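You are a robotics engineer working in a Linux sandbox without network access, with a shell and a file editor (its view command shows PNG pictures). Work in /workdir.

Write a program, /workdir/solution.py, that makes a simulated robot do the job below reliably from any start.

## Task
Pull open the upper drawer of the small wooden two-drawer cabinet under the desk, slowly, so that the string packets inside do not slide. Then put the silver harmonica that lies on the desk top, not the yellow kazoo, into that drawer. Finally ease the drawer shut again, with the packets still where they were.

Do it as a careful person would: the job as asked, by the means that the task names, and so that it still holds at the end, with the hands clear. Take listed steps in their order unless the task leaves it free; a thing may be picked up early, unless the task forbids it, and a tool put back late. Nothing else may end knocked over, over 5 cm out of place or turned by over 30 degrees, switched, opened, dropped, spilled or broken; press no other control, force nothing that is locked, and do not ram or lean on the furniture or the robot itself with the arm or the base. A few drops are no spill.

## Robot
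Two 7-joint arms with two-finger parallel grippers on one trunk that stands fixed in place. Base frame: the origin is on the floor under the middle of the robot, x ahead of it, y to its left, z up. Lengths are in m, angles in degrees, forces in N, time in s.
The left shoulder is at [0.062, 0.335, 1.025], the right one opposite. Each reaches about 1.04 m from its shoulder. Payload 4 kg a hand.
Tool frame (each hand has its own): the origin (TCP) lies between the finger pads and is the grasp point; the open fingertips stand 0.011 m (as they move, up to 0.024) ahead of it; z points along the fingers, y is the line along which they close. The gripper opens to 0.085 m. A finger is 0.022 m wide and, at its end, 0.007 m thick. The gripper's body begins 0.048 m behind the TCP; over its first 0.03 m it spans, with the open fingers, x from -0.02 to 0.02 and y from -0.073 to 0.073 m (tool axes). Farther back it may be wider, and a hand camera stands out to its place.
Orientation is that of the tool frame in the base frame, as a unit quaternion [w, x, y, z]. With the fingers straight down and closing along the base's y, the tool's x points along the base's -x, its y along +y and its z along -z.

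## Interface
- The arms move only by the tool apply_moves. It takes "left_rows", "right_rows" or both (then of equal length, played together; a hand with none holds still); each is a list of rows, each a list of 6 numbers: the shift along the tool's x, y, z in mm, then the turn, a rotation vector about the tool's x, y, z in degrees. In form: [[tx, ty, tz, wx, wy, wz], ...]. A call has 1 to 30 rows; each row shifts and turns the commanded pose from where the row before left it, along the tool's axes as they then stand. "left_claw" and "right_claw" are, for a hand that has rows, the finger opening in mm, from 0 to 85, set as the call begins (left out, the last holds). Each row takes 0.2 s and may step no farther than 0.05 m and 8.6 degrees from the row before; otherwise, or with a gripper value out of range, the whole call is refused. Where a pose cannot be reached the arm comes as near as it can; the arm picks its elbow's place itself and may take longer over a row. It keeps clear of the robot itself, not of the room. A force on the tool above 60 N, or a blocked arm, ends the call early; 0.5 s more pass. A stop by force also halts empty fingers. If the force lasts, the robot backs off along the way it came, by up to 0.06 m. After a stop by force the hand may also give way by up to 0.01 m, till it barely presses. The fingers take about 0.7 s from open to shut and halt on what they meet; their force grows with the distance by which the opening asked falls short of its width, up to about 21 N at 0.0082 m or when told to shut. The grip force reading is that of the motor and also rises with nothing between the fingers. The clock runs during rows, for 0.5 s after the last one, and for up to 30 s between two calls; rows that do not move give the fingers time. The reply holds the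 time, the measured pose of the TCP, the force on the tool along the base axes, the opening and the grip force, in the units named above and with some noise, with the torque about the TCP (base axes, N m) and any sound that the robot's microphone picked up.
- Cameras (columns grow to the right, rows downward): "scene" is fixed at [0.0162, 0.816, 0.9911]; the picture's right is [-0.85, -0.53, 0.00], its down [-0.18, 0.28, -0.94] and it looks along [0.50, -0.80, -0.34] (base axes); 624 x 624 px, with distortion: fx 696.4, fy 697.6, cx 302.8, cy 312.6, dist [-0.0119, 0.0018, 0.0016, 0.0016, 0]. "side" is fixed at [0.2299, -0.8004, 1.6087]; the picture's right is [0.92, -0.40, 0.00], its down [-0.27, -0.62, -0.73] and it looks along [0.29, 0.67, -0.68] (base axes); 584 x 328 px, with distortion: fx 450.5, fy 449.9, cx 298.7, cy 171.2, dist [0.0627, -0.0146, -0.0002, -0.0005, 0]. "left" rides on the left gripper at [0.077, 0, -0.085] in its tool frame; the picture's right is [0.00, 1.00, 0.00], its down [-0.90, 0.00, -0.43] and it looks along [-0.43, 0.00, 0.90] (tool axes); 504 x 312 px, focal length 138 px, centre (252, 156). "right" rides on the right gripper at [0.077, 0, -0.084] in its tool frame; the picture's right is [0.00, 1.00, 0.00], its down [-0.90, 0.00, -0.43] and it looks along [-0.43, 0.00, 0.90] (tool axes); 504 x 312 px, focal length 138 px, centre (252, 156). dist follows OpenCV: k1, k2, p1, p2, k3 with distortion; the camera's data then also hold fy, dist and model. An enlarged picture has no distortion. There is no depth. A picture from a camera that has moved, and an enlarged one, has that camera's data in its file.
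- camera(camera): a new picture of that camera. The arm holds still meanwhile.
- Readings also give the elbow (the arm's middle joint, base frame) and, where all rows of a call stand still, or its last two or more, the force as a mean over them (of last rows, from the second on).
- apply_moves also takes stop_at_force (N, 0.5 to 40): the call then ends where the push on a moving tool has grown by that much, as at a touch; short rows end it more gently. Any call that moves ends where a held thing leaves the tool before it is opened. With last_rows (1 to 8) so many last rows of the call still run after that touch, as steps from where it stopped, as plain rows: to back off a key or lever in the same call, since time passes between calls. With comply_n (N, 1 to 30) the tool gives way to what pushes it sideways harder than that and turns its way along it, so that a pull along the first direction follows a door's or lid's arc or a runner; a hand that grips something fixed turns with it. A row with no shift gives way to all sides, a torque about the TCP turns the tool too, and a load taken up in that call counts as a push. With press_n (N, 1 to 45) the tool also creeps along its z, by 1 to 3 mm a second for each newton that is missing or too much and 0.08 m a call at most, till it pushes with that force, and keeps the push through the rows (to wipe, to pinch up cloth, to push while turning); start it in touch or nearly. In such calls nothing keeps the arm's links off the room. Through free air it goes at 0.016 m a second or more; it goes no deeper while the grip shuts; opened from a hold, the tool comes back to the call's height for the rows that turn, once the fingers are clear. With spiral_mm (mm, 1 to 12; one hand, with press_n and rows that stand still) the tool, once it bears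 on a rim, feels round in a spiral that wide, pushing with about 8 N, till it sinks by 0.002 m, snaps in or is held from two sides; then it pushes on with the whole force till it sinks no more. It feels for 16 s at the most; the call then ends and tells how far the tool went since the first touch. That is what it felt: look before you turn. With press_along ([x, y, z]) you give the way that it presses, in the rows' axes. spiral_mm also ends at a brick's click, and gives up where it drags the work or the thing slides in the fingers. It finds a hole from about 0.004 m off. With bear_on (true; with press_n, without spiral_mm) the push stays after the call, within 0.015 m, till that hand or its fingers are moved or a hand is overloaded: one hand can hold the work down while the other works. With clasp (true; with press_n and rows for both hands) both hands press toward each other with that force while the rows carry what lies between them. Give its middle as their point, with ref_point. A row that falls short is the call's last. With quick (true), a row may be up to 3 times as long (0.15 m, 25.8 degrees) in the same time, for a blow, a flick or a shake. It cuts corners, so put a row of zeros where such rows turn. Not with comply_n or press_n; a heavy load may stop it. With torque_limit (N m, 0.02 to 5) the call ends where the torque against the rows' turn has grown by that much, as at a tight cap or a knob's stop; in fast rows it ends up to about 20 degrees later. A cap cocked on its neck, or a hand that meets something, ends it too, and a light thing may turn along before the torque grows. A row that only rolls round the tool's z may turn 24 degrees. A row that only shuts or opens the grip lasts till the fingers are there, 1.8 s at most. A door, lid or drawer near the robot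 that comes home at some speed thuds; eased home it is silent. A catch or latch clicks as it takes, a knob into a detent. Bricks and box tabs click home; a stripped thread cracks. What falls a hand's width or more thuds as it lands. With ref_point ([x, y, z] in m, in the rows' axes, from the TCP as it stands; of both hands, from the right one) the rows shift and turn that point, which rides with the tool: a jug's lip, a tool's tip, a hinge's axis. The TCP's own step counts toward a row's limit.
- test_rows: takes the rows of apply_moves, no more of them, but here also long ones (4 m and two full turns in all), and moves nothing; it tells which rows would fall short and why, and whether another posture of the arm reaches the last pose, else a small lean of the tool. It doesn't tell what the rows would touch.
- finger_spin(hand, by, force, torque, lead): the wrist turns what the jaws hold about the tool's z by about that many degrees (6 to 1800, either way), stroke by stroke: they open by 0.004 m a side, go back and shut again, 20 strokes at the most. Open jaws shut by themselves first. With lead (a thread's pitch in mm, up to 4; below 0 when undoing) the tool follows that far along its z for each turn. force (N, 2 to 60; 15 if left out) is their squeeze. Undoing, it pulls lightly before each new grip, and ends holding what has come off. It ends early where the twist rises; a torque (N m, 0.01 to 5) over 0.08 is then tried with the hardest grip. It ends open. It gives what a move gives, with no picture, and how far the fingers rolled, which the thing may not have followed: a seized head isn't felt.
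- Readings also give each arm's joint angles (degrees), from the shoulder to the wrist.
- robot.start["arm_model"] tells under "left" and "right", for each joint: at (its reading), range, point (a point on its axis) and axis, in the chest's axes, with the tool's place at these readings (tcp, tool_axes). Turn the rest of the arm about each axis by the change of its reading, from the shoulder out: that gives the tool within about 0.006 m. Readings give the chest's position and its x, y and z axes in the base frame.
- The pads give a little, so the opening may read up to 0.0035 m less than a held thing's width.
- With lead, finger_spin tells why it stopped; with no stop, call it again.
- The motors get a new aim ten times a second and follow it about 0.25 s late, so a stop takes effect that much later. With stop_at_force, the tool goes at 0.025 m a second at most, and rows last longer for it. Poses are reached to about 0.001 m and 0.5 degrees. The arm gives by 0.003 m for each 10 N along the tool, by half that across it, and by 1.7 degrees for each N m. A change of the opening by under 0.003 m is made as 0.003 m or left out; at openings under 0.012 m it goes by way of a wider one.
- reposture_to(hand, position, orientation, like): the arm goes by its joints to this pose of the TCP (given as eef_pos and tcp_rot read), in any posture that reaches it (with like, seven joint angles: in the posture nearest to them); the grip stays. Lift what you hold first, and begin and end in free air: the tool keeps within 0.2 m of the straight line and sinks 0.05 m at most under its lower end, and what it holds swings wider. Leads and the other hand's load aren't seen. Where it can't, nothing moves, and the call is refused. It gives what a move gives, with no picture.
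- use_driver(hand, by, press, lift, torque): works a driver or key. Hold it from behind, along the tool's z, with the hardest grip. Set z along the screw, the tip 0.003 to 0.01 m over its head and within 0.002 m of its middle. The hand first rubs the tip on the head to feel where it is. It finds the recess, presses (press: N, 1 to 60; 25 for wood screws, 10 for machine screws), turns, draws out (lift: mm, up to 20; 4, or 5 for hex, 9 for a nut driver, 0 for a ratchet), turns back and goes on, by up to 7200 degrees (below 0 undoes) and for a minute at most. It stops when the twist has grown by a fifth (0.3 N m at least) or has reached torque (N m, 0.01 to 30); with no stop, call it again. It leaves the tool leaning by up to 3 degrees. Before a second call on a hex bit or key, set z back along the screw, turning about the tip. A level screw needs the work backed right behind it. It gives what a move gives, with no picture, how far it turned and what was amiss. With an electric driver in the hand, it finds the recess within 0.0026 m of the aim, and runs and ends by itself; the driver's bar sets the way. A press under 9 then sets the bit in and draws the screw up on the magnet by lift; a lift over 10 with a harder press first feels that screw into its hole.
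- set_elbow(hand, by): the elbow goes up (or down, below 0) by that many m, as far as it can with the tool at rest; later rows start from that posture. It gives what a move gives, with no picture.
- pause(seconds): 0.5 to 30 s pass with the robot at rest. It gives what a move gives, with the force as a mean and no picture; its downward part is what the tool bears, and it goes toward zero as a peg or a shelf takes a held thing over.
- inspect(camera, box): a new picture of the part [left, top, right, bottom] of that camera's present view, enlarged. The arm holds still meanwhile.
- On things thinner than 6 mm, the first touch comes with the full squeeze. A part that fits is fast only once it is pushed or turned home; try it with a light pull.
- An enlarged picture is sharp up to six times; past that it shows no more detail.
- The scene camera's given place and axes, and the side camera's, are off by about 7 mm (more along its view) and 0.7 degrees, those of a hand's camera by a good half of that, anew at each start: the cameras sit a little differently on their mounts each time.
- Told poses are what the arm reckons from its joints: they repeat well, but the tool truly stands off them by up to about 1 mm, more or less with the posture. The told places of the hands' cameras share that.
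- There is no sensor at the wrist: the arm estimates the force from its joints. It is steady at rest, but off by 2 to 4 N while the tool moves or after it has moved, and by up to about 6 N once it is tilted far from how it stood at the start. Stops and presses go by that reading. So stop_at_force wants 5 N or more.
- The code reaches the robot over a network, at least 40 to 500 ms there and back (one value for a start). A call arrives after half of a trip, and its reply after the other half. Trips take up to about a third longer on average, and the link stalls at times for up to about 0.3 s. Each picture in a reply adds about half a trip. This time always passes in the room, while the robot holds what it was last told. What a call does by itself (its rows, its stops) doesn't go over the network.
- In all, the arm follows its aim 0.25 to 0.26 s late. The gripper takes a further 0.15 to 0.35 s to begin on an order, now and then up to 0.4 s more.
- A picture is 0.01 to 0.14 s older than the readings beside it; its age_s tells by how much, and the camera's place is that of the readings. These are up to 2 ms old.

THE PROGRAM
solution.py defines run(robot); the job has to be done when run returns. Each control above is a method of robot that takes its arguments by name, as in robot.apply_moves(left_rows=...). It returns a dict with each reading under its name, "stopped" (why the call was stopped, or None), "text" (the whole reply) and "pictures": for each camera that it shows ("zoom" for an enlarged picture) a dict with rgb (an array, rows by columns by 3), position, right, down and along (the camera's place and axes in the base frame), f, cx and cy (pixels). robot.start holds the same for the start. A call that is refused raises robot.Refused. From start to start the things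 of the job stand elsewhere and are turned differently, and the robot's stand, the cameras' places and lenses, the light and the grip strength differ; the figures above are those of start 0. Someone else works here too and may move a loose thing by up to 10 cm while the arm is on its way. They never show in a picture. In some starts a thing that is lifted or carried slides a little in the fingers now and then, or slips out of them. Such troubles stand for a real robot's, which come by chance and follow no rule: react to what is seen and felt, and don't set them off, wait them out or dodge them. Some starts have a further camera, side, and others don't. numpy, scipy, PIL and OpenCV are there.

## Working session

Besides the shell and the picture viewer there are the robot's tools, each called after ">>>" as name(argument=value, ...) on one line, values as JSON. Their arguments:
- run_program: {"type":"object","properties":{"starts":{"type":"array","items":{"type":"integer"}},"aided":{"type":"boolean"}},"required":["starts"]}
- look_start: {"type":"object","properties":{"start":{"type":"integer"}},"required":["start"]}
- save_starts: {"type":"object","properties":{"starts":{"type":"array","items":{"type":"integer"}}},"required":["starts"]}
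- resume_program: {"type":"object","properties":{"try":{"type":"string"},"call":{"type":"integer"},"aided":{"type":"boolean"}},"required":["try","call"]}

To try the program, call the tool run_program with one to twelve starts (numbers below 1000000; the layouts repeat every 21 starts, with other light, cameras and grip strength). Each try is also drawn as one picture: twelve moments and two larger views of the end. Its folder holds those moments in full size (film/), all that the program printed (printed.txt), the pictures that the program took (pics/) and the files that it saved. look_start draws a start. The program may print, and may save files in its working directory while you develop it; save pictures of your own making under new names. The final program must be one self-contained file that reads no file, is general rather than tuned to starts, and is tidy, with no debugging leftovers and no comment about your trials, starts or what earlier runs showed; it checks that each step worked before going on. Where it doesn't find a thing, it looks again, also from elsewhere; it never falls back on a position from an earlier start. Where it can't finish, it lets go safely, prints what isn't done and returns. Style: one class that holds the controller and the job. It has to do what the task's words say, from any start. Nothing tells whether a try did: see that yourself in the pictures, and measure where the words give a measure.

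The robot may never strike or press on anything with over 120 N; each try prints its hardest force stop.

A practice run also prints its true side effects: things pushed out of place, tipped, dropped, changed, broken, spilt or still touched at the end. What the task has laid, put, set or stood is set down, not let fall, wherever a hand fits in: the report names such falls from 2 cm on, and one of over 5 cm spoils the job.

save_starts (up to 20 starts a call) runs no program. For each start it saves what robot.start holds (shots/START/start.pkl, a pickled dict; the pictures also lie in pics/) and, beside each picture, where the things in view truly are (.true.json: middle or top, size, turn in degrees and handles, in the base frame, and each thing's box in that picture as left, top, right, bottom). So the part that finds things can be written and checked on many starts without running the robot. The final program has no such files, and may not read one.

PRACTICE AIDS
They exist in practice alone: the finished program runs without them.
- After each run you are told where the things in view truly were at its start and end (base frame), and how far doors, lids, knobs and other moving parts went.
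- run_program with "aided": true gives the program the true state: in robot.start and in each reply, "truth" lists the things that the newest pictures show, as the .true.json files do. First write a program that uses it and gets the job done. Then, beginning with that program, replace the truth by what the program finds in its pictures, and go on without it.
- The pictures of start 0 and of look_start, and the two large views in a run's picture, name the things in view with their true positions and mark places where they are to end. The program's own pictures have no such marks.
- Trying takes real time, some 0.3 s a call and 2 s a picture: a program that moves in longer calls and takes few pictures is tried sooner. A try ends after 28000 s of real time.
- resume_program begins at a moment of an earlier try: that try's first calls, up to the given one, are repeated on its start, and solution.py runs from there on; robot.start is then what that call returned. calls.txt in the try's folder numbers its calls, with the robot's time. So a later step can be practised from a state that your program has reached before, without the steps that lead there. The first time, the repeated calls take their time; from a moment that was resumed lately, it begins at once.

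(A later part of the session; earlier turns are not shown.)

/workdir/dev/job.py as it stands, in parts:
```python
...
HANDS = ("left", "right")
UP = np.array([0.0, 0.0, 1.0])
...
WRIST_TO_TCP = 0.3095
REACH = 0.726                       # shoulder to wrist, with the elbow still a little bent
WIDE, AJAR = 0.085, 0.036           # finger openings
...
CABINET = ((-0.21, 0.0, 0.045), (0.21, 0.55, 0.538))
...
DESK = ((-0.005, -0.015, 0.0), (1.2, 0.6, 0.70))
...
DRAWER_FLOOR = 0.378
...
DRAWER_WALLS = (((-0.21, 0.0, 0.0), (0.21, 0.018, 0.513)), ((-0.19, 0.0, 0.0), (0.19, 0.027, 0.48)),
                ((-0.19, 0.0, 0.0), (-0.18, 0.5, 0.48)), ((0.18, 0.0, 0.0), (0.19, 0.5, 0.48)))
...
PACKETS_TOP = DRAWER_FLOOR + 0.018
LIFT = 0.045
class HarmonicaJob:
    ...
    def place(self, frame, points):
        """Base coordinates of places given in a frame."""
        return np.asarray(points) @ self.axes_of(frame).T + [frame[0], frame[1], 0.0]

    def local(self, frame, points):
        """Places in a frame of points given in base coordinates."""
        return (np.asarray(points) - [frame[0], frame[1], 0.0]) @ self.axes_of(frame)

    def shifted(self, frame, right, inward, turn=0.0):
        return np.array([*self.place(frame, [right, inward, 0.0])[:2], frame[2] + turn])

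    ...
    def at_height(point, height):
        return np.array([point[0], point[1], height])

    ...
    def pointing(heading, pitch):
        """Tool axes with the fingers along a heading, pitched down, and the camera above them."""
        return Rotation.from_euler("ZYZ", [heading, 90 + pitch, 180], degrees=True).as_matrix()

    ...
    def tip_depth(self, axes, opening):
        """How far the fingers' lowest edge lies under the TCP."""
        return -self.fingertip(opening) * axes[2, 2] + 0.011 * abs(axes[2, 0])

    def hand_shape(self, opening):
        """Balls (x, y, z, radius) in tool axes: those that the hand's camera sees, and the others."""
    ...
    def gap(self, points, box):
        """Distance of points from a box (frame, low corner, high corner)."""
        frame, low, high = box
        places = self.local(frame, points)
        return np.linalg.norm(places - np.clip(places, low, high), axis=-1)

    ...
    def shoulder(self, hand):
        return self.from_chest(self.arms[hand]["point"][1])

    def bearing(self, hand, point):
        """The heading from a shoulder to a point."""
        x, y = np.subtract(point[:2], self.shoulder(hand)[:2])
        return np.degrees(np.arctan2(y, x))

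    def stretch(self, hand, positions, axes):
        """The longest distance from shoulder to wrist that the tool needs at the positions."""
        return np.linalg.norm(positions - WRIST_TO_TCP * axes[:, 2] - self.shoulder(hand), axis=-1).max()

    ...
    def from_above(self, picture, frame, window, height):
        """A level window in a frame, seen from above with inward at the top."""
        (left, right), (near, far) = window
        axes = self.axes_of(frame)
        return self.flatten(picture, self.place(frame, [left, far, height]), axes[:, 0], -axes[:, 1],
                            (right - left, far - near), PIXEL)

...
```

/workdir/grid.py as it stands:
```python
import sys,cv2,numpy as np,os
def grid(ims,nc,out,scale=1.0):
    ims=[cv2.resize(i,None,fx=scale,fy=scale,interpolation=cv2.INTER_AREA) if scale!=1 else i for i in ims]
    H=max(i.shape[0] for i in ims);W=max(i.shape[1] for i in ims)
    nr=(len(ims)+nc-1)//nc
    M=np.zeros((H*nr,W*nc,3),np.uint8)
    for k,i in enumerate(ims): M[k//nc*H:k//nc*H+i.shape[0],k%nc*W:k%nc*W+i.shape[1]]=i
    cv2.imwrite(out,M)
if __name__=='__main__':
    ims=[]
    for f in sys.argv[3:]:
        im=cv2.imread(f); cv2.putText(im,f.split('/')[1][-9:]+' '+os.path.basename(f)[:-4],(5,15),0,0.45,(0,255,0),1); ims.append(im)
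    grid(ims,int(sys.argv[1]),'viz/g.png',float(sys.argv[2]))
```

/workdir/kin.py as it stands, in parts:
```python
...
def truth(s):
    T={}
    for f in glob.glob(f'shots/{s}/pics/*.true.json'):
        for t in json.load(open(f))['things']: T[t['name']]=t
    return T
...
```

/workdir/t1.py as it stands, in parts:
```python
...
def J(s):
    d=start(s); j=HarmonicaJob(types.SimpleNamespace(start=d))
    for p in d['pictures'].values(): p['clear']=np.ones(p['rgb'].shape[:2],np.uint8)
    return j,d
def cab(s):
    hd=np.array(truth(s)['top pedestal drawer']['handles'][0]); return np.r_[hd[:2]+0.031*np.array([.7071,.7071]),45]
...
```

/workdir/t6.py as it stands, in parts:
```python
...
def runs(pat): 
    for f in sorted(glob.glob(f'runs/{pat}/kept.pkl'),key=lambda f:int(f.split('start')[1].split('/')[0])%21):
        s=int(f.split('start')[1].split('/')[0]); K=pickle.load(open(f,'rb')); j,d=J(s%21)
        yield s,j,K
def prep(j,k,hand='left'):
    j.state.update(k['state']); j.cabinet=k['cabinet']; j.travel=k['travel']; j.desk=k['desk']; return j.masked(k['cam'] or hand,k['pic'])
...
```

```bash
cd /workdir && cat dev/hooks.py mk.sh t1.py t6.py t8.py kv.py; ls; ls runs
```

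```text
# ======== development wrapper (not part of the final program)
import pickle, sys, traceback
FORCE = {}
class Dev(HarmonicaJob):
    def __init__(s, robot):
        super().__init__(robot); s.f = open('log.txt', 'w'); s.kept = []; s.notes = []
    def log(s, *a): print('%.0f' % s.state['time'], *a, file=s.f, flush=True)
    def true(s, name):
        for t in s.state.get('truth') or []:
            if name in t['name']: return t
    def call(s, control, **kw):
        o = super().call(control, **kw)
        if o.get('pictures'):
            s.kept.append(dict(pic=list(o['pictures'].values())[0], truth=o.get('truth'), by=[f.name for f in traceback.extract_stack()[-6:-1]], cam=kw.get('camera'),
                state={k: v for k, v in s.state.items() if k.startswith(('left_', 'right_', 'time'))}, cabinet=s.cabinet, desk=s.desk, travel=s.travel))
        return o
    def tell(s, hand, what, position, stopped):
        p, R = s.pose(hand); by = [f.name for f in traceback.extract_stack()[:-2] if f.name not in ('go', 'feel', 'move', 'swing')][-1]
        loc = s.local(s.cabinet, p) if s.cabinet is not None else p
        s.log(hand[0].upper(), by, what, 'at', *np.rint(loc * 1000).astype(int), 'miss %.0f' % (1000 * np.linalg.norm(p - position)), 'F', *np.rint(s.state[hand + '_contact_force']).astype(int),
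              'w%.0f' % (1000 * s.opening(hand)), 'q', *np.rint(s.state[hand + '_joint angles']).astype(int), ('STOP ' + stopped.split('): ')[-1][:50]) if stopped else '')
    def move(s, hand, position, *a, **k):
        r = super().move(hand, position, *a, **k); s.tell(hand, '', position, r); return r
    def swing(s, hand, position, axes):
        super().swing(hand, position, axes); s.tell(hand, 'swung', position, None)
    def set_fingers(s, hand, opening):
        super().set_fingers(hand, opening); s.tell(hand, 'fingers', s.pose(hand)[0], None)
    def match(s, views, probes, frame, *a, **k):
        r = super().match(views, probes, frame, *a, **k); by = traceback.extract_stack()[-2].name; f = r[0][1]; err = ''
        t = s.true('harmonica') if by == 'lying_in' else s.true('drawer') if by in ('front_in', 'cabinets_in') else None
        if t and by == 'lying_in': err = 'err %s %.0f true %s %.0f tilt %s' % (np.rint((f[:2] - t['centre'][:2]) * 1000), (f[2] - t['yaw'] + 90) % 180 - 90, np.rint(s.local(s.cabinet, t['centre']) * 1000), t['yaw'], t.get('tilt'))
        elif t: err = 'err %s %.1f' % (np.rint((s.local(f, t['handles'][0]) - BAR)[:2] * -1000), f[2] - 45)
        if by == 'lying_in':
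            s.flip = not getattr(s, 'flip', False)
            if not s.flip: by, err = 'kazoo', ''
        s.log(' see', by, 'pic', len(s.kept) - 1, [round(float(x[0]), 2) for x in r], np.rint(s.local(s.cabinet, f * [1, 1, 0])[:2] * 1000) if s.cabinet is not None else '', err); return r
    def plan_grip(s, frame, height):
        r = super().plan_grip(frame, height)
        s.log(' plan', None if r is None else ('pitch', r[3], 'open', round(r[2], 3), 'skew', round((np.degrees(np.arctan2(r[1][1, 2], r[1][0, 2])) - frame[2] + 90) % 180 - 90))); return r
    def drag(s, hand, *a): s.notes.append('drag ' + hand); return super().drag(hand, *a)
    def grip(s, *a):
        r = super().grip(*a)
        if not r: s.notes.append('nogrip')
        return r
    def carry(s, *a):
        r = super().carry(*a)
        if not r: s.notes.append('slip@%.2f' % s.pose(s.carrier)[0][2])
        return r
    def choose_hands(s):
        super().choose_hands()
        if FORCE.get('left'): s.puller = 'left'
    def survey(s):
        super().survey(); s.log(' packets', s.packets_begin, 'travel', s.travel)
    def put_harmonica_in(s):
        if not FORCE.get('collect'): return super().put_harmonica_in()
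        if s.puller == 'left': s.release_handle()
        s.drawer_view = s.look_into_drawer(swing=True); s.look_closer('left', s.drawer_view, s.place(s.front, [0, 0.2, 0.38]), 0.46)
        s.desk = s.desk_in(s.pictures + [s.drawer_view, s.look_over_desk(0.2, 0.03)]); s.packets_begin = 0.2
        f = s.on_desk_in(s.kept[-1]['pic'] | dict(clear=s.masked('left', s.kept[-1]['pic'])['clear']))
        p = s.plan_grip(f, DESK_TOP); p = p[:2] if p else s.plan_drag(f)[1:3]
        s.go('left', s.entry(*p, DESK_TOP), p[1]); s.on_desk_in(s.look('left'))
        s.park('left')
def run(robot):
    j = Dev(robot)
    try: j.work()
    finally:
        print('t=%.0f' % j.state['time'], j.notes); pickle.dump(j.kept, open('kept.pkl', 'wb'))
#!/bin/bash
cd /workdir; cat dev/job.py dev/hooks.py > solution.py; [ -n "$1" ] && echo "FORCE.update($1)" >> solution.py; python3 -c "import solution" && echo built
from kin import *
import sys,time; sys.path.insert(0,'dev')
from job import *
import types
def J(s):
    d=start(s); j=HarmonicaJob(types.SimpleNamespace(start=d))
    for p in d['pictures'].values(): p['clear']=np.ones(p['rgb'].shape[:2],np.uint8)
    return j,d
def cab(s):
    hd=np.array(truth(s)['top pedestal drawer']['handles'][0]); return np.r_[hd[:2]+0.031*np.array([.7071,.7071]),45]
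if __name__=='__main__':
  E=[]
  for s in range(0,80,1):
    j,d=J(s); c=cab(s); pics=[d['pictures'][h] for h in HANDS]; t=time.time()
    g=j.cabinet_guesses(pics); t=time.time()-t; j.cabinet=g[0][1]
    err=lambda f: np.r_[j.local(c,[*f[:2],0])[:2]*1000,f[2]-45]
    b=[j.bar_in(pics[1],x[1],0.04) for x in g]; dk=j.desk_in(pics)
    E.append(np.r_[g[0][0],g[1][0],err(g[0][1]),b[0][0],max(x[0] for x in b[1:]),err(b[0][1])[:2],dk[0],err(dk[1]),t])
  np.set_printoptions(precision=2,suppress=True,linewidth=200); E=np.array(E)
  print('sc sc2 ex ey ea | bar bar2 bx by | desk dx dy da t')
  print([(i,E[i].round(2).tolist()) for i in range(80) if abs(E[i,2:4]).max()>16])
  for q in(0,5,50,95,100): print(np.percentile(E,q,axis=0))
from t2 import *
def runs(pat): 
    for f in sorted(glob.glob(f'runs/{pat}/kept.pkl'),key=lambda f:int(f.split('start')[1].split('/')[0])%21):
        s=int(f.split('start')[1].split('/')[0]); K=pickle.load(open(f,'rb')); j,d=J(s%21)
        yield s,j,K
def prep(j,k,hand='left'):
    j.state.update(k['state']); j.cabinet=k['cabinet']; j.travel=k['travel']; j.desk=k['desk']; return j.masked(k['cam'] or hand,k['pic'])
if __name__=='__main__':
  ims=[]
  for s,j,K in runs('01[12]_*'):
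    p=prep(j,K[3]); c=cab(s%21); tr=[t for t in K[2]['truth'] if 'drawer' in t['name'] and 'top' in t['name']][0]
    fr=j.shifted(c,0,-tr['now']) if 'now' in tr else j.front
    P=np.array([j.local(fr,t['centre']) for t in K[2]['truth'] if 'packet' in t['name']])
    print(s%21,s,'x %.3f..%.3f y from %.3f'%(P[:,0].min()-.055,P[:,0].max()+.055,P[:,1].min()-.055),end=' | ')
    fl=j.from_above(p,j.front,((-.22,.22),(-.02,.42)),0.39); im=fl['rgb'][:,:,::-1].copy(); cv2.putText(im,str(s),(5,15),0,0.5,(0,255,0),1); ims.append(im)
  grid(ims,7,'viz/g.png')
from t6 import *
for s,j,K in runs('01[12]_*'):
    c=cab(s%21); tr=[t for t in K[2]['truth'] if 'drawer' in t['name'] and 'top' in t['name']][0]; fr=j.shifted(c,0,-tr['now'])
    p=prep(j,K[3]); j.cabinet=c; j.travel=tr['now']
    P=np.array([j.local(fr,t['centre']) for t in K[2]['truth'] if 'packet' in t['name']]); T=np.r_[P[:,0].min()-.055,P[:,1].min()-.055,P[:,0].max()+.055,min(P[:,1].min()+.185,j.travel+.02)]
    B=j.packets_in(p); out='%2d '%s+' '.join(str(np.rint((np.r_[b[1][:2],b[2][:2]]-T)*1000).astype(int)) for b in B)
    sc=[]; m=j.match
    def mm(v,*a,**k):
        r=m(v,*a,**k); sc.append(r); return r
    j.match=mm
    for k in(4,5):
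        p=prep(j,K[k]); j.desk=K[5]['desk']; j.on_desk_in(p); r=sc[-1]; out+='  kz %.2f %s'%(r[0][0],np.rint((j.local(c,r[0][1]*[1,1,0])[:2]-[.376,.041])*1000).astype(int))+' %.0f'%((r[0][1][2]-45+90)%180-90)
    print(out,' desk',np.rint(j.local(c,j.desk*[1,1,0])[:2]*1000))
import sys,pickle,cv2,glob
from grid import grid
ims=[]
for a in sys.argv[3:]:
    run,tags=a.split(':'); D=pickle.load(open(glob.glob(f'runs/*{run}/kept.pkl')[-1],'rb'))
    for t in (range(len(D)) if tags=='all' else map(int,tags.split(','))):
        im=D[t]['pic']['rgb'][:,:,::-1].copy(); cv2.putText(im,f'{run} {t}',(5,15),0,0.5,(0,255,0),1); ims.append(im)
grid(ims,int(sys.argv[1]),'viz/g.png',float(sys.argv[2]))
dev
grid.py
ik.py
kin.py
kv.py
lg.sh
mk.sh
mont.py
pics
runs
shots
show.py
solution.py
start0
t.py
t1.py
t2.py
t3.py
t4.py
t5.py
t6.py
t7.py
t8.py
tab.py
vis.py
viz
003_start0
004_start6
005_start6
008_start1
008_start19
008_start2
009_start0
009_start1
009_start10
010_start10
011_start10
011_start27
011_start3
011_start30
011_start4
011_start42
011_start44
011_start5
011_start7
011_start71
012_start12
012_start13
012_start14
012_start15
012_start16
012_start17
012_start20
012_start39
012_start53
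```

```bash
cd /workdir && python3 t6.py && cat t2.py kin.py && ls runs/009_start0 && cat runs/009_start0/log.txt | cut -c1-170
```

```text
0 42 x -0.133..0.107 y from 0.198 | 2 44 x -0.134..0.106 y from 0.197 | 3 3 x -0.134..0.106 y from 0.167 | 4 4 x -0.133..0.107 y from 0.207 | 5 5 x -0.133..0.106 y from 0.120 | 6 27 x -0.073..0.167 y from 0.056 | 7 7 x -0.134..0.106 y from 0.027 | 8 71 x -0.134..0.106 y from 0.169 | 9 30 x -0.134..0.106 y from 0.113 | 10 10 x -0.135..0.105 y from 0.235 | 11 53 x -0.134..0.106 y from 0.177 | 12 12 x -0.133..0.107 y from 0.150 | 13 13 x -0.133..0.107 y from 0.232 | 14 14 x -0.133..0.107 y from 0.149 | 15 15 x -0.134..0.106 y from 0.183 | 16 16 x -0.083..0.157 y from 0.057 | 17 17 x -0.134..0.106 y from 0.211 | 18 39 x -0.134..0.106 y from 0.139 | 20 20 x -0.134..0.106 y from 0.141 | from t1 import *
from grid import grid
def draw(j,im,pic,P,col):
    u,v=j.project(pic,np.array(P))
    for a,b in zip(u,v):
        if abs(a)<2000 and abs(b)<2000: cv2.circle(im,(int(a),int(b)),1,col,-1)
if __name__=='__main__':
  ims=[];R=[]
  for s in range(0,42):
    j,d=J(s); c=cab(s); j.cabinet=c; pics=[d['pictures'][h] for h in HANDS]
    sc,f=j.desk_in(pics); e=np.r_[j.local(c,[*f[:2],0])[:2]*1000,f[2]-45]; R.append((s,*e.round().astype(int).tolist()))
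    if e[1]<-105 and len(ims)<6:
        for p in pics:
            im=p['rgb'][:,:,::-1].copy(); draw(j,im,p,j.place(f,[(x,0,.7) for x in np.linspace(0,.5,30)]+[(0,x,.7) for x in np.linspace(0,.4,30)]),(0,255,0)); cv2.putText(im,str(s),(5,15),0,0.5,(0,255,0),1); ims.append(im)
  print(R); grid(ims,2,'viz/g.png')
import numpy as np, pickle, json, glob
from scipy.spatial.transform import Rotation as Rot
def truth(s):
    T={}
    for f in glob.glob(f'shots/{s}/pics/*.true.json'):
        for t in json.load(open(f))['things']: T[t['name']]=t
    return T
def start(s): return pickle.load(open(f'shots/{s}/start.pkl','rb'))
if __name__=='__main__':
    d=start(0); m=d['arm_model']['left']; P=np.array(m['point'])
    print(np.linalg.norm(P[3]-P[1]),np.linalg.norm(P[5]-P[3]),np.linalg.norm(np.array(m['tcp'])-P[5]))
    S={'L':np.array([0.062,0.335,1.025]),'R':np.array([0.062,-0.335,1.025])}
    for s in range(21):
        T=truth(s); h=np.array(T['top pedestal drawer']['handles'][0]); ax=np.array([-1,-1,0])/2**.5
        out=f'{s:2d} '
        for a in 'LR':
            for el,yaw in((30,0),(30,20),(40,0),(40,20)):
                y=np.radians(45+(-yaw if a=='L' else yaw*0.25)); e=np.radians(el)
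                z=np.array([np.cos(e)*np.cos(y),np.cos(e)*np.sin(y),-np.sin(e)])
                out+=' %s %.3f/%.3f'%(a,np.linalg.norm(h-0.3095*z-S[a]),np.linalg.norm(h+0.3*ax-0.3095*z-S[a]))
        H=np.array(T['harmonica']['centre'])
        for a in 'LR':
            v=H-S[a]; az=np.degrees(np.arctan2(v[1],v[0]))
            out+=' | %s %.3f mis %3.0f'%(a,np.linalg.norm(v),(T['harmonica']['yaw']-az+90)%180-90)
        print(out)
    for s in range(0,40,3):
        d=start(s)
        for a in('left','right'):
            p=d['pictures'][a]; q=d[a+'_tcp_rot']; R=Rot.from_quat(q[1:]+q[:1]).as_matrix()
            print(s,a,np.round(R.T@(p['position']-d[a+'_eef_pos']),4),np.round(R.T@p['along'],3),p['f'],p['rgb'].shape,end=' ;')
        print()
calls.txt
film
film.png
kept.pkl
log.txt
pics
printed.txt
solution.py
0  see cabinets_in pic -1 [0.81, 0.68, 0.39, 0.34]  err [-5. -5.] 0.8
0  see front_in pic 0 [0.78]  err [-3. -2.] 0.8
17 R take_handle  at 0 -200 599 miss 1 F 0 1 2 w85 q 36 82 0 112 10 -69 -88 
17 R take_handle swung at 0 -200 599 miss 1 F 0 1 2 w85 q 36 82 0 112 10 -69 -88 
20 R take_handle  at 1 -93 509 miss 1 F -1 0 4 w30 q 37 94 -1 82 8 -51 -90 
20  see front_in pic 1 [0.83] [5. 5.] err [2. 3.] 0.8
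22 R take_handle  at 6 -62 488 miss 1 F -2 1 3 w30 q 37 97 0 73 10 -44 -92 
25 R take_handle  at 7 -35 469 miss 1 F 0 -2 3 w30 q 38 100 -1 63 10 -38 -92 
27 R take_handle  at 6 -30 468 miss 19 F -1 -2 4 w30 q 38 101 -1 62 10 -37 -92 STOP the force on the tool changed by as much as was as
29 R take_handle  at 6 -32 469 miss 1 F -2 1 2 w30 q 38 100 -1 62 10 -38 -92 
31 R take_handle fingers at 6 -33 468 miss 0 F -1 0 3 w10 q 38 101 -1 62 10 -38 -92 
44 R slide_drawer  at -4 -335 468 miss 4 F -2 7 4 w10 q 28 108 1 109 16 -91 -80 
58 L look_into_drawer  at -120 -199 780 miss 1 F 1 0 2 w85 q -3 41 -33 134 -41 -17 67 
58 L look_into_drawer swung at -120 -199 780 miss 1 F 1 0 2 w85 q -3 41 -33 134 -41 -17 67 
61 L look_over_desk  at 0 -63 900 miss 1 F 1 -2 2 w85 q -2 32 -28 117 -55 -16 62 
61  see desk_in pic 3 [0.5] [ 33. -92.] 
61  packets 0.2 travel 0.2998618088064157
61  see lying_in pic 4 [0.49, 0.49, 0.25] [315.  82.] err [7. 0.] 2 true [310.  77. 709.] -159 tilt 0
61  see kazoo pic 4 [0.32, 0.32, 0.22] [392.  42.] 
61  plan ('pitch', 42, 'open', 0.077, 'skew', -20)
66 L put_harmonica_in  at 263 26 787 miss 1 F 1 -2 1 w85 q 22 71 -18 54 -98 -34 92 
66  see lying_in pic 5 [0.51, 0.35, 0.34] [310.  82.] err [3. 3.] 1 true [310.  77. 709.] -159 tilt 0
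66  see kazoo pic 5 [0.47, 0.47, 0.28] [371.  42.] 
66  plan ('pitch', 42, 'open', 0.075, 'skew', -16)
69 L grip  at 306 77 772 miss 1 F 2 0 2 w75 q 22 85 -27 23 -108 -42 116 
73 L grip  at 307 78 726 miss 1 F 4 -3 2 w75 q 23 91 -27 19 -107 -40 116 
76 L grip fingers at 307 78 727 miss 0 F 2 -4 0 w27 q 23 90 -27 19 -107 -40 116 
79 L carry  at 307 77 772 miss 1 F 3 -2 0 w27 q 22 86 -28 22 -107 -42 116 
83 L carry  at 84 -12 772 miss 0 F 3 -3 0 w27 q -21 67 -45 97 -20 -9 76 
87 L carry  at 41 -185 772 miss 1 F 2 0 1 w27 q -13 69 -54 122 -22 -42 71 
93 L carry  at 39 -185 450 miss 1 F 2 0 1 w27 q -12 113 -42 91 13 -42 69 
98 L carry  at 40 -185 405 miss 6 F 2 -2 2 w27 q -13 119 -43 84 18 -38 69 STOP the force on the tool changed by as much as was as
100 L put_harmonica_in fingers at 40 -185 405 miss 0 F 2 -2 2 w45 q -13 119 -43 84 18 -38 69 
102 L leave_drawer  at 40 -185 453 miss 1 F 2 -2 1 w45 q -13 113 -42 92 13 -42 69 
107 L leave_drawer  at 42 -185 780 miss 2 F 3 -2 0 w45 q -13 67 -54 121 -23 -41 70 
109 L look_into_drawer  at -120 -200 781 miss 1 F 0 -1 0 w85 q -8 43 -41 133 -51 -20 79 
109  see lying_in pic 6 [0.32, 0.22, 0.17] [  49. -186.] err [ 3. -5.] 3 true [  43. -184.  387.] 136 tilt 0
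109  see kazoo pic 6 [0.21, 0.19, 0.18] [-86. -29.] 
113 L park  at -120 -200 900 miss 0 F 1 -1 2 w85 q 31 15 12 128 -44 19 64 
117 L park swung at -205 3 950 miss 1 F 0 1 2 w85 q -1 12 0 119 -2 24 3 
128 R slide_drawer  at 0 -54 468 miss 1 F -4 -4 9 w10 q 33 101 -8 66 13 -41 -85 
134 R slide_drawer  at 0 -35 468 miss 4 F -1 -3 3 w10 q 33 101 -8 62 13 -37 -86 STOP the force on the tool changed by as much as was as
136 R release_handle fingers at 0 -35 467 miss 0 F 0 -1 2 w30 q 33 102 -8 62 13 -37 -86 
139 R release_handle  at 0 -72 493 miss 1 F 0 0 4 w30 q 32 97 -8 74 12 -44 -83 
143 R release_handle  at 0 -200 601 miss 1 F 0 0 2 w30 q 28 82 -7 111 12 -66 -79 
143  see front_in pic 7 [0.83] [-1.  1.] err [2. 2.] 0.8
```

View /workdir/viz/g.png

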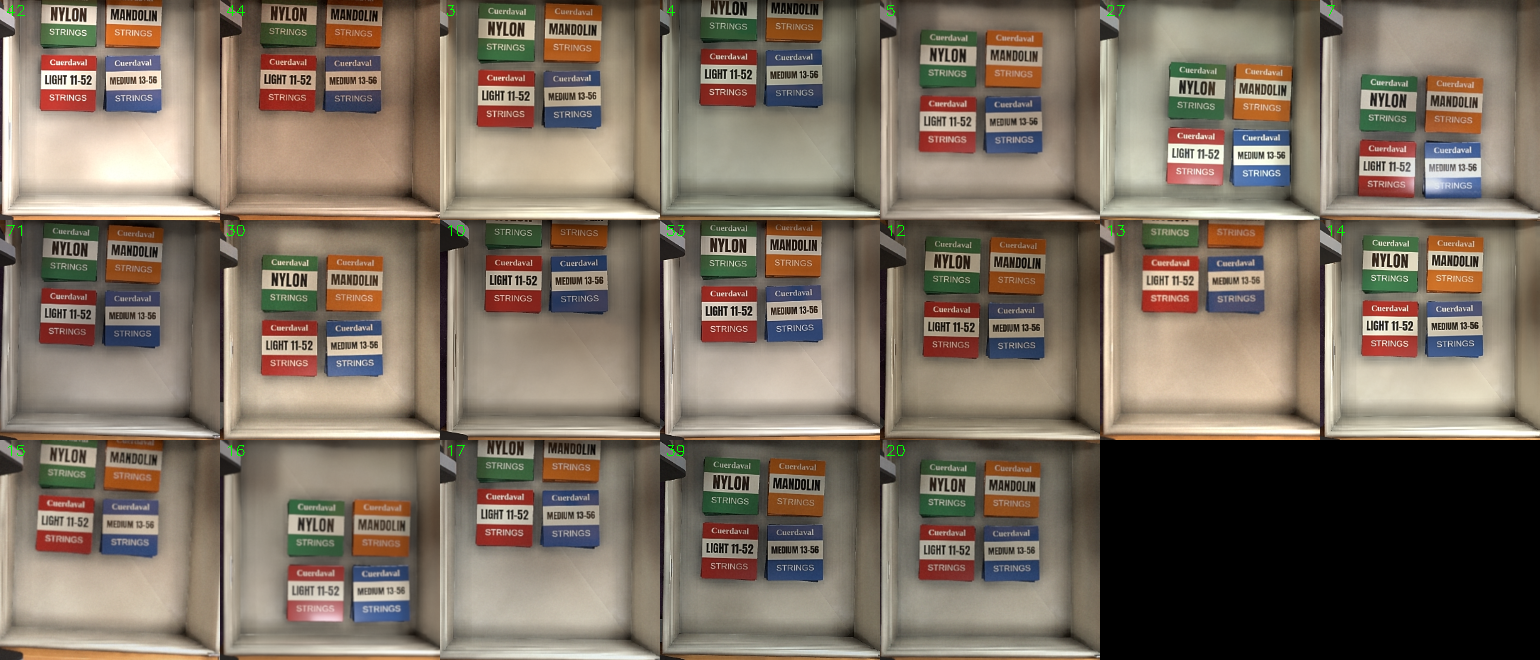

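View /workdir/start0/pics/000_scene.png

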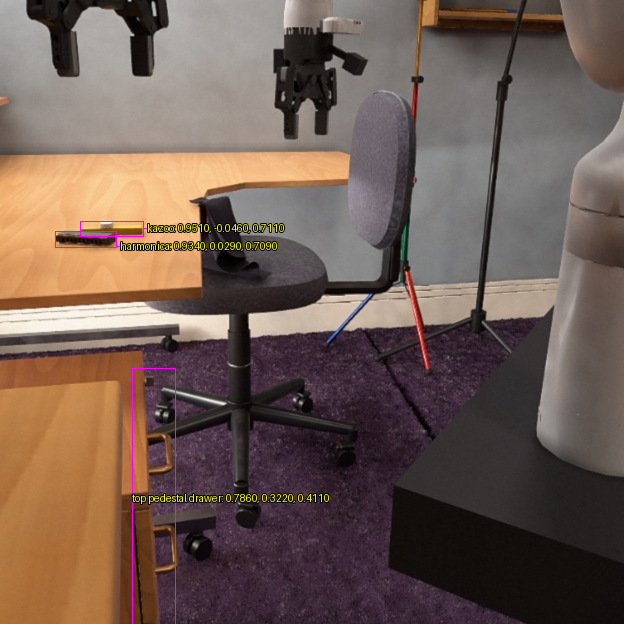

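```bash
cd /workdir && cat > t9.py <<'E'
from t1 import *
from grid import grid
import json
print(json.dumps([t for t in truth(0).values()],indent=None)[:2500])
ims=[]
for s in (0,5,6,10):
    j,d=J(s); c=cab(s); j.cabinet=c
    print(s,[np.round(j.local(c,j.shoulder(h)),3) for h in HANDS])
    p=d['pictures']['left']
    for z in (0.76,):
        f=j.from_above(p,c,((-0.8,0.2),(-0.5,0.5)),z); im=f['rgb'][:,:,::-1].copy()
        for k in range(0,501,50): cv2.line(im,(k,0),(k,500),(0,255,0),1); cv2.line(im,(0,k),(500,k),(0,255,0),1)
        ims.append(im)
grid(ims,4,'viz/g.png',0.8)
E
python3 t9.py
```

```text
[{"name": "top pedestal drawer", "centre": [0.786, 0.322, 0.411], "handles": [[0.634, 0.169, 0.465]], "moves": "slides", "axis": [-0.71, -0.71, 0.0], "now": 0.0, "shut_open": [0.0, 0.38], "box": [197, 101, 255, 162]}, {"name": "harmonica", "centre": [0.934, 0.029, 0.709], "size": [0.1, 0.027, 0.019], "yaw": -159.0, "tilt": 0, "foot_top_z": [0.7, 0.719]}, {"name": "kazoo", "centre": [0.951, -0.046, 0.711], "size": [0.024, 0.11, 0.023], "yaw": -45.0, "tilt": 0, "foot_top_z": [0.7, 0.723]}]
0 [array([-0.521, -0.318,  1.025]), array([-0.049, -0.793,  1.025])]
5 [array([-0.523, -0.419,  1.025]), array([-0.049, -0.893,  1.025])]
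6 [array([-0.575, -0.323,  1.025]), array([-0.102, -0.796,  1.025])]
10 [array([-0.625, -0.422,  1.025]), array([-0.15 , -0.894,  1.025])]
```

View /workdir/viz/g.png

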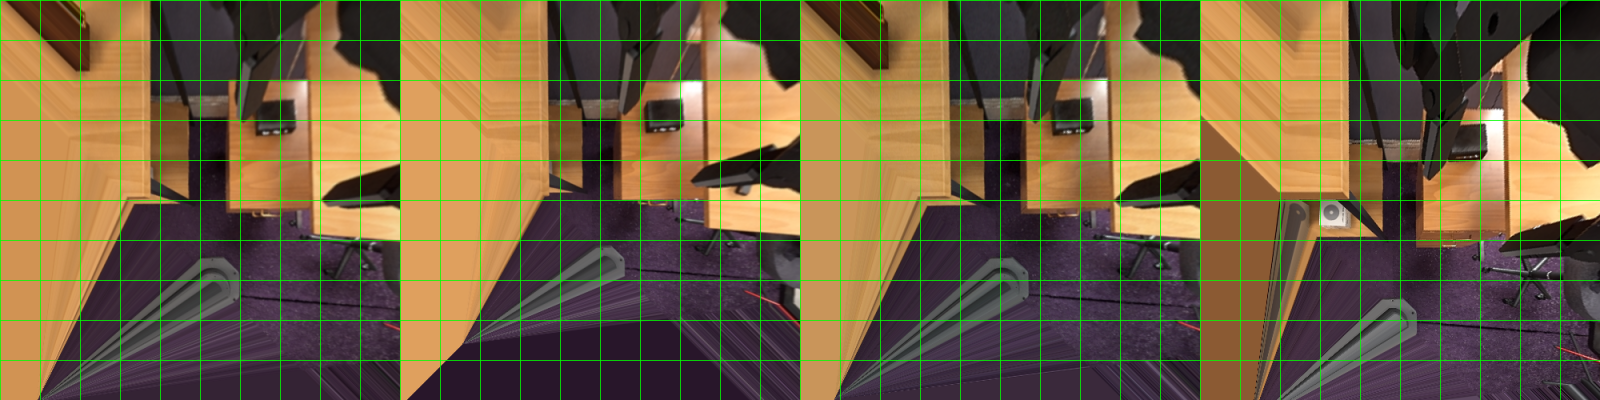

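View /workdir/runs/009_start0/film.png

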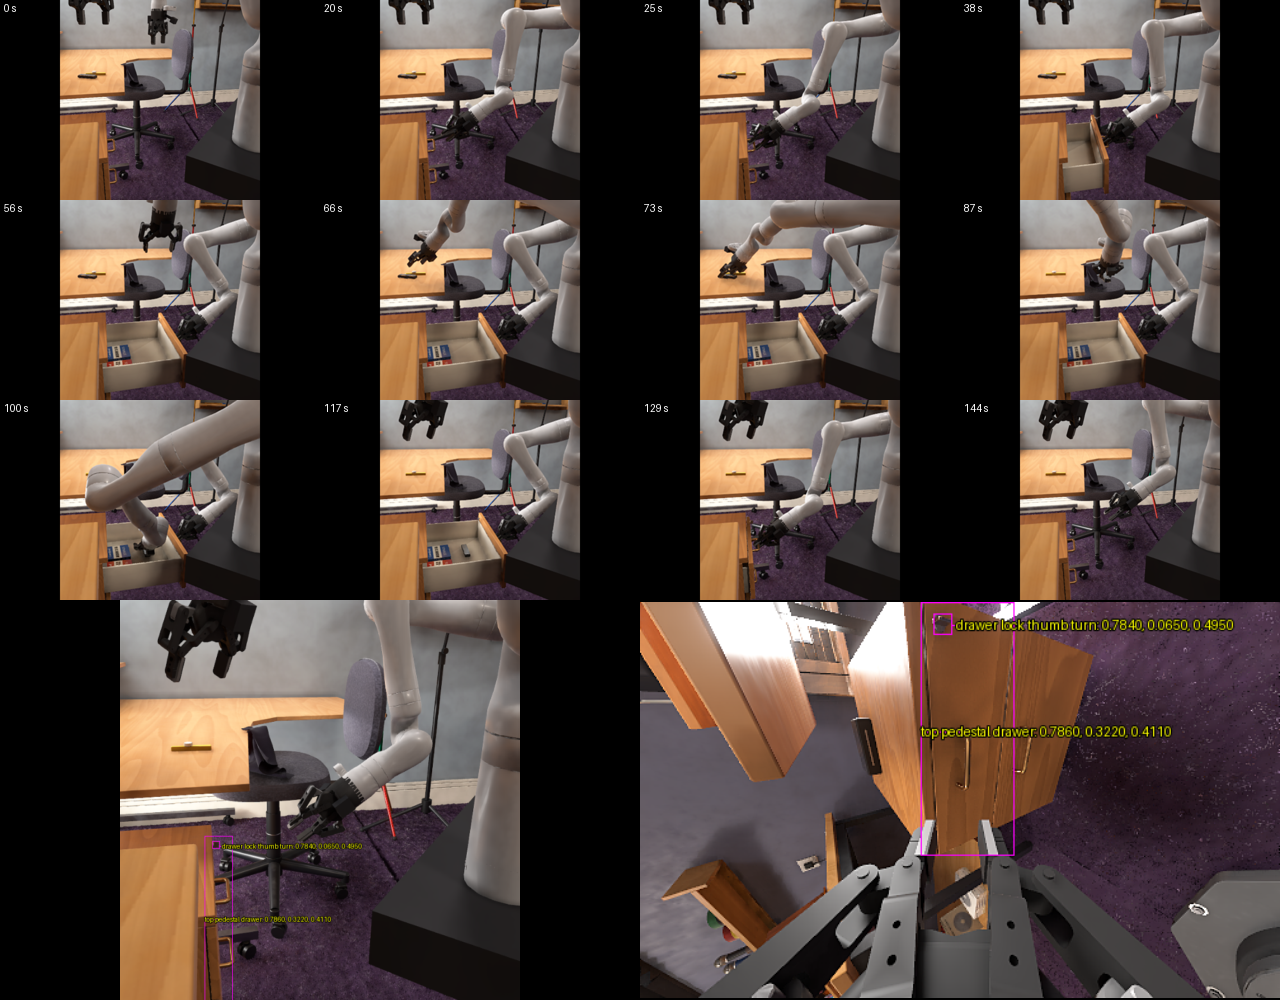

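```bash
cd /workdir && cp dev/job.py dev/job_old1.py && cat > t10.py <<'E'
from t6 import *
import time
HELD=np.array([[0,y,0.0135,0.0135] for y in np.linspace(-0.04,0.04,5)])
def plan(j,pitch,height,boxes,roll=0):
    hand=np.vstack(j.hand_shape(AJAR))
    def pose(free):
        axes=j.pointing(j.cabinet[2]+free[2],pitch)
        centre=j.place(j.front,np.stack(np.broadcast_arrays(free[0],free[1],height),-1))
        return centre,axes
    def room(free):
        centre,axes=pose(free)
        pos=centre-0.008*axes[:,2]*[1,1,0]+UP*(0.003+j.tip_depth(axes,0.027))
        held=j.place((0,0,j.cabinet[2]+free[2]),HELD[:,:3])
        pts=np.concatenate([pos[...,None,:]+hand[:,:3]@axes.T,centre[...,None,:]+held],-2); r=np.r_[hand[:,3],HELD[:,3]]
        c=np.min([(j.gap(pts,b)-r).min(-1) for b in boxes],0)
        return np.minimum(c,REACH-np.linalg.norm(pos-WRIST_TO_TCP*axes[:,2]-j.shoulder('left'),axis=-1))
    X,Y=np.meshgrid(np.arange(-.15,.151,.02),np.arange(.06,j.travel,.02))
    c=[]
    for t in range(-150,41,15):
        r=room((X,Y,t)); k=r.argmax(); c.append((r.flat[k],X.flat[k],Y.flat[k],t))
    out=[]
    for r,*f in sorted(c,reverse=True)[:4]:
        f=np.array(f); o=optimize.minimize(lambda f:-room(f),f,method='Nelder-Mead',options=dict(initial_simplex=np.vstack([f,f+np.diag([.01,.01,8])]),xatol=.5,fatol=2e-4)); out.append((-o.fun,*o.x))
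    return max(out)
for s,j,K in runs('01[12]_*'):
    c=cab(s%21); tr=[t for t in K[2]['truth'] if 'drawer' in t['name'] and 'top' in t['name']][0]; fr=j.shifted(c,0,-tr['now'])
    p=prep(j,K[3]); j.cabinet=c; j.travel=tr['now']; j.desk=j.shifted(c,.036,-.091)
    P=np.array([j.local(fr,t['centre']) for t in K[2]['truth'] if 'packet' in t['name']]); T=np.r_[P[:,0].min()-.055,P[:,1].min()-.055,P[:,0].max()+.055,P[:,1].min()+.185]
    if T[1]>0.17: continue
    boxes=[(j.desk,*DESK),(j.cabinet,*CABINET),*((j.front,*w) for w in DRAWER_WALLS),(j.front,(*T[:2],0),(*T[2:],PACKETS_TOP))]
    t=time.time(); print(s%21,end=': ')
    for pitch in (42,50,58,66,74,82):
        r=plan(j,pitch,DRAWER_FLOOR,boxes); print('%d:%3.0f(%4.0f %3.0f %4.0f)'%(pitch,r[0]*1e3,r[1]*1e3,r[2]*1e3,r[3]),end=' ')
    print('%.1fs'%(time.time()-t))
E
python3 t10.py; python3 - <<'E'
import sys; sys.path.insert(0,'/workdir')
import os; os.chdir('/workdir')
from t1 import *
for s in range(21):
    j,d=J(s); c=cab(s); j.cabinet=c; j.carrier='left'; T=truth(s); h=T['harmonica']; f=np.r_[h['centre'][:2],h['yaw']]
    best=None
    for pitch in range(90,29,-2):
        for skew in range(-36,37,4):
            for flip in(0,180):
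                hd=f[2]+skew+flip
                if np.cos(np.radians(hd-j.bearing('left',f)))<-0.1: continue
                ax=j.pointing(hd,pitch); pos=j.at_height(f-0.008*ax[:,2],0.703+j.tip_depth(ax,.027))
                if j.stretch('left',[pos,pos+LIFT*UP],ax)<REACH and best is None: best=pitch
    print(s,np.rint(j.local(c,h['centre'])[:2]*1000),'yaw',round((h['yaw']-45)%180),'maxpitch',best,end=' | ')
E
```

```text
3: 42: 28(  47  89 -119) 50: 30(  14  91 -121) 58: 30( -54  97 -131) 66: 29( -57 104 -116) 74: 27(  57 109 -114) 82: 25(   6 113 -112) 1.0s
5: 42: 13( 119  74 -120) 50: 12(  22  74 -121) 58: 10(  93  76 -120) 66:  7(  10  82 -117) 74:  4( 133 101  -46) 82:  3( 118  93  -36) 0.8s
6: 42: 16(-131 257   29) 50: 18(-128 287   31) 58: 18(-126 238   34) 66: 16(-126 134   37) 74: 13(-123 266   37) 82:  9(-111 117   23) 1.0s
7: 42: 10( -27 314  -57) 50:  9( -46 307  -64) 58:  6( -36 303  -69) 66:  4( -57 300  -72) 74:  2( -49 298  -74) 82: -0(-104 296  -74) 0.9s
8: 42: 28(  13  89 -119) 50: 30( -15  92 -121) 58: 31( -19  98 -131) 66: 29(  84 105 -116) 74: 28(  13 110 -114) 82: 25(  29 113 -111) 1.0s
9: 42: 10( 118  70 -120) 50:  9( 104  70 -121) 58:  7( 119  73 -121) 66:  4( 136 115  -42) 74:  3( 134 104  -47) 82:  1( 107  88  -41) 1.1s
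12: 42: 21(  56  81 -120) 50: 23(  58  84 -121) 58: 24( -40  91 -123) 66: 21(  60  97 -116) 74: 19(  12 101 -114) 82: 17( -20 104 -112) 1.1s
14: 42: 20(  98  81 -119) 50: 23(  31  84 -121) 58: 23( 109  90 -122) 66: 21( -43  96 -116) 74: 18(   8 101 -114) 82: 16( -25 104 -112) 1.1s
16: 42: 12(-134 280   30) 50: 14(-132 283   31) 58: 13(-132 275   34) 66: 11(-132 145   37) 74:  8(-132 108   42) 82:  4(-116 140   23) 1.2s
18: 42: 17(  84  77 -120) 50: 20( 109  81 -121) 58: 20(  76  86 -120) 66: 16( 106  92 -116) 74: 14( -10  96 -113) 82: 11(  77  99 -112) 1.1s
20: 42: 18( 116  84 -129) 50: 21( 111  82 -121) 58: 21(  18  87 -120) 66: 17(  98  93 -116) 74: 15( 109  98 -113) 82: 12(  -1 100 -112) 1.2s
0 [311.  82.] yaw 156 maxpitch 50 | 1 [165.  85.] yaw 108 maxpitch 56 | 2 [381. -63.] yaw 102 maxpitch 36 | 3 [168. -24.] yaw 179 maxpitch 84 | 4 [182. -39.] yaw 133 maxpitch 66 | 5 [133.  60.] yaw 163 maxpitch 74 | 6 [287.  75.] yaw 37 maxpitch None | 7 [219.  51.] yaw 104 maxpitch 70 | 8 [260. 121.] yaw 70 maxpitch 54 | 9 [216.  26.] yaw 4 maxpitch 56 | 10 [ 95. -61.] yaw 108 maxpitch 74 | 11 [109. -10.] yaw 10 maxpitch 66 | 12 [107.  45.] yaw 100 maxpitch 68 | 13 [76. -1.] yaw 161 maxpitch 80 | 14 [164. -31.] yaw 102 maxpitch 70 | 15 [227. 161.] yaw 176 maxpitch 42 | 16 [134.  16.] yaw 62 maxpitch 68 | 17 [109.   2.] yaw 27 maxpitch 72 | 18 [ 64. 189.] yaw 4 maxpitch 80 | 19 [105.  57.] yaw 133 maxpitch 72 | 20 [201. -71.] yaw 116 maxpitch 70 | 
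```

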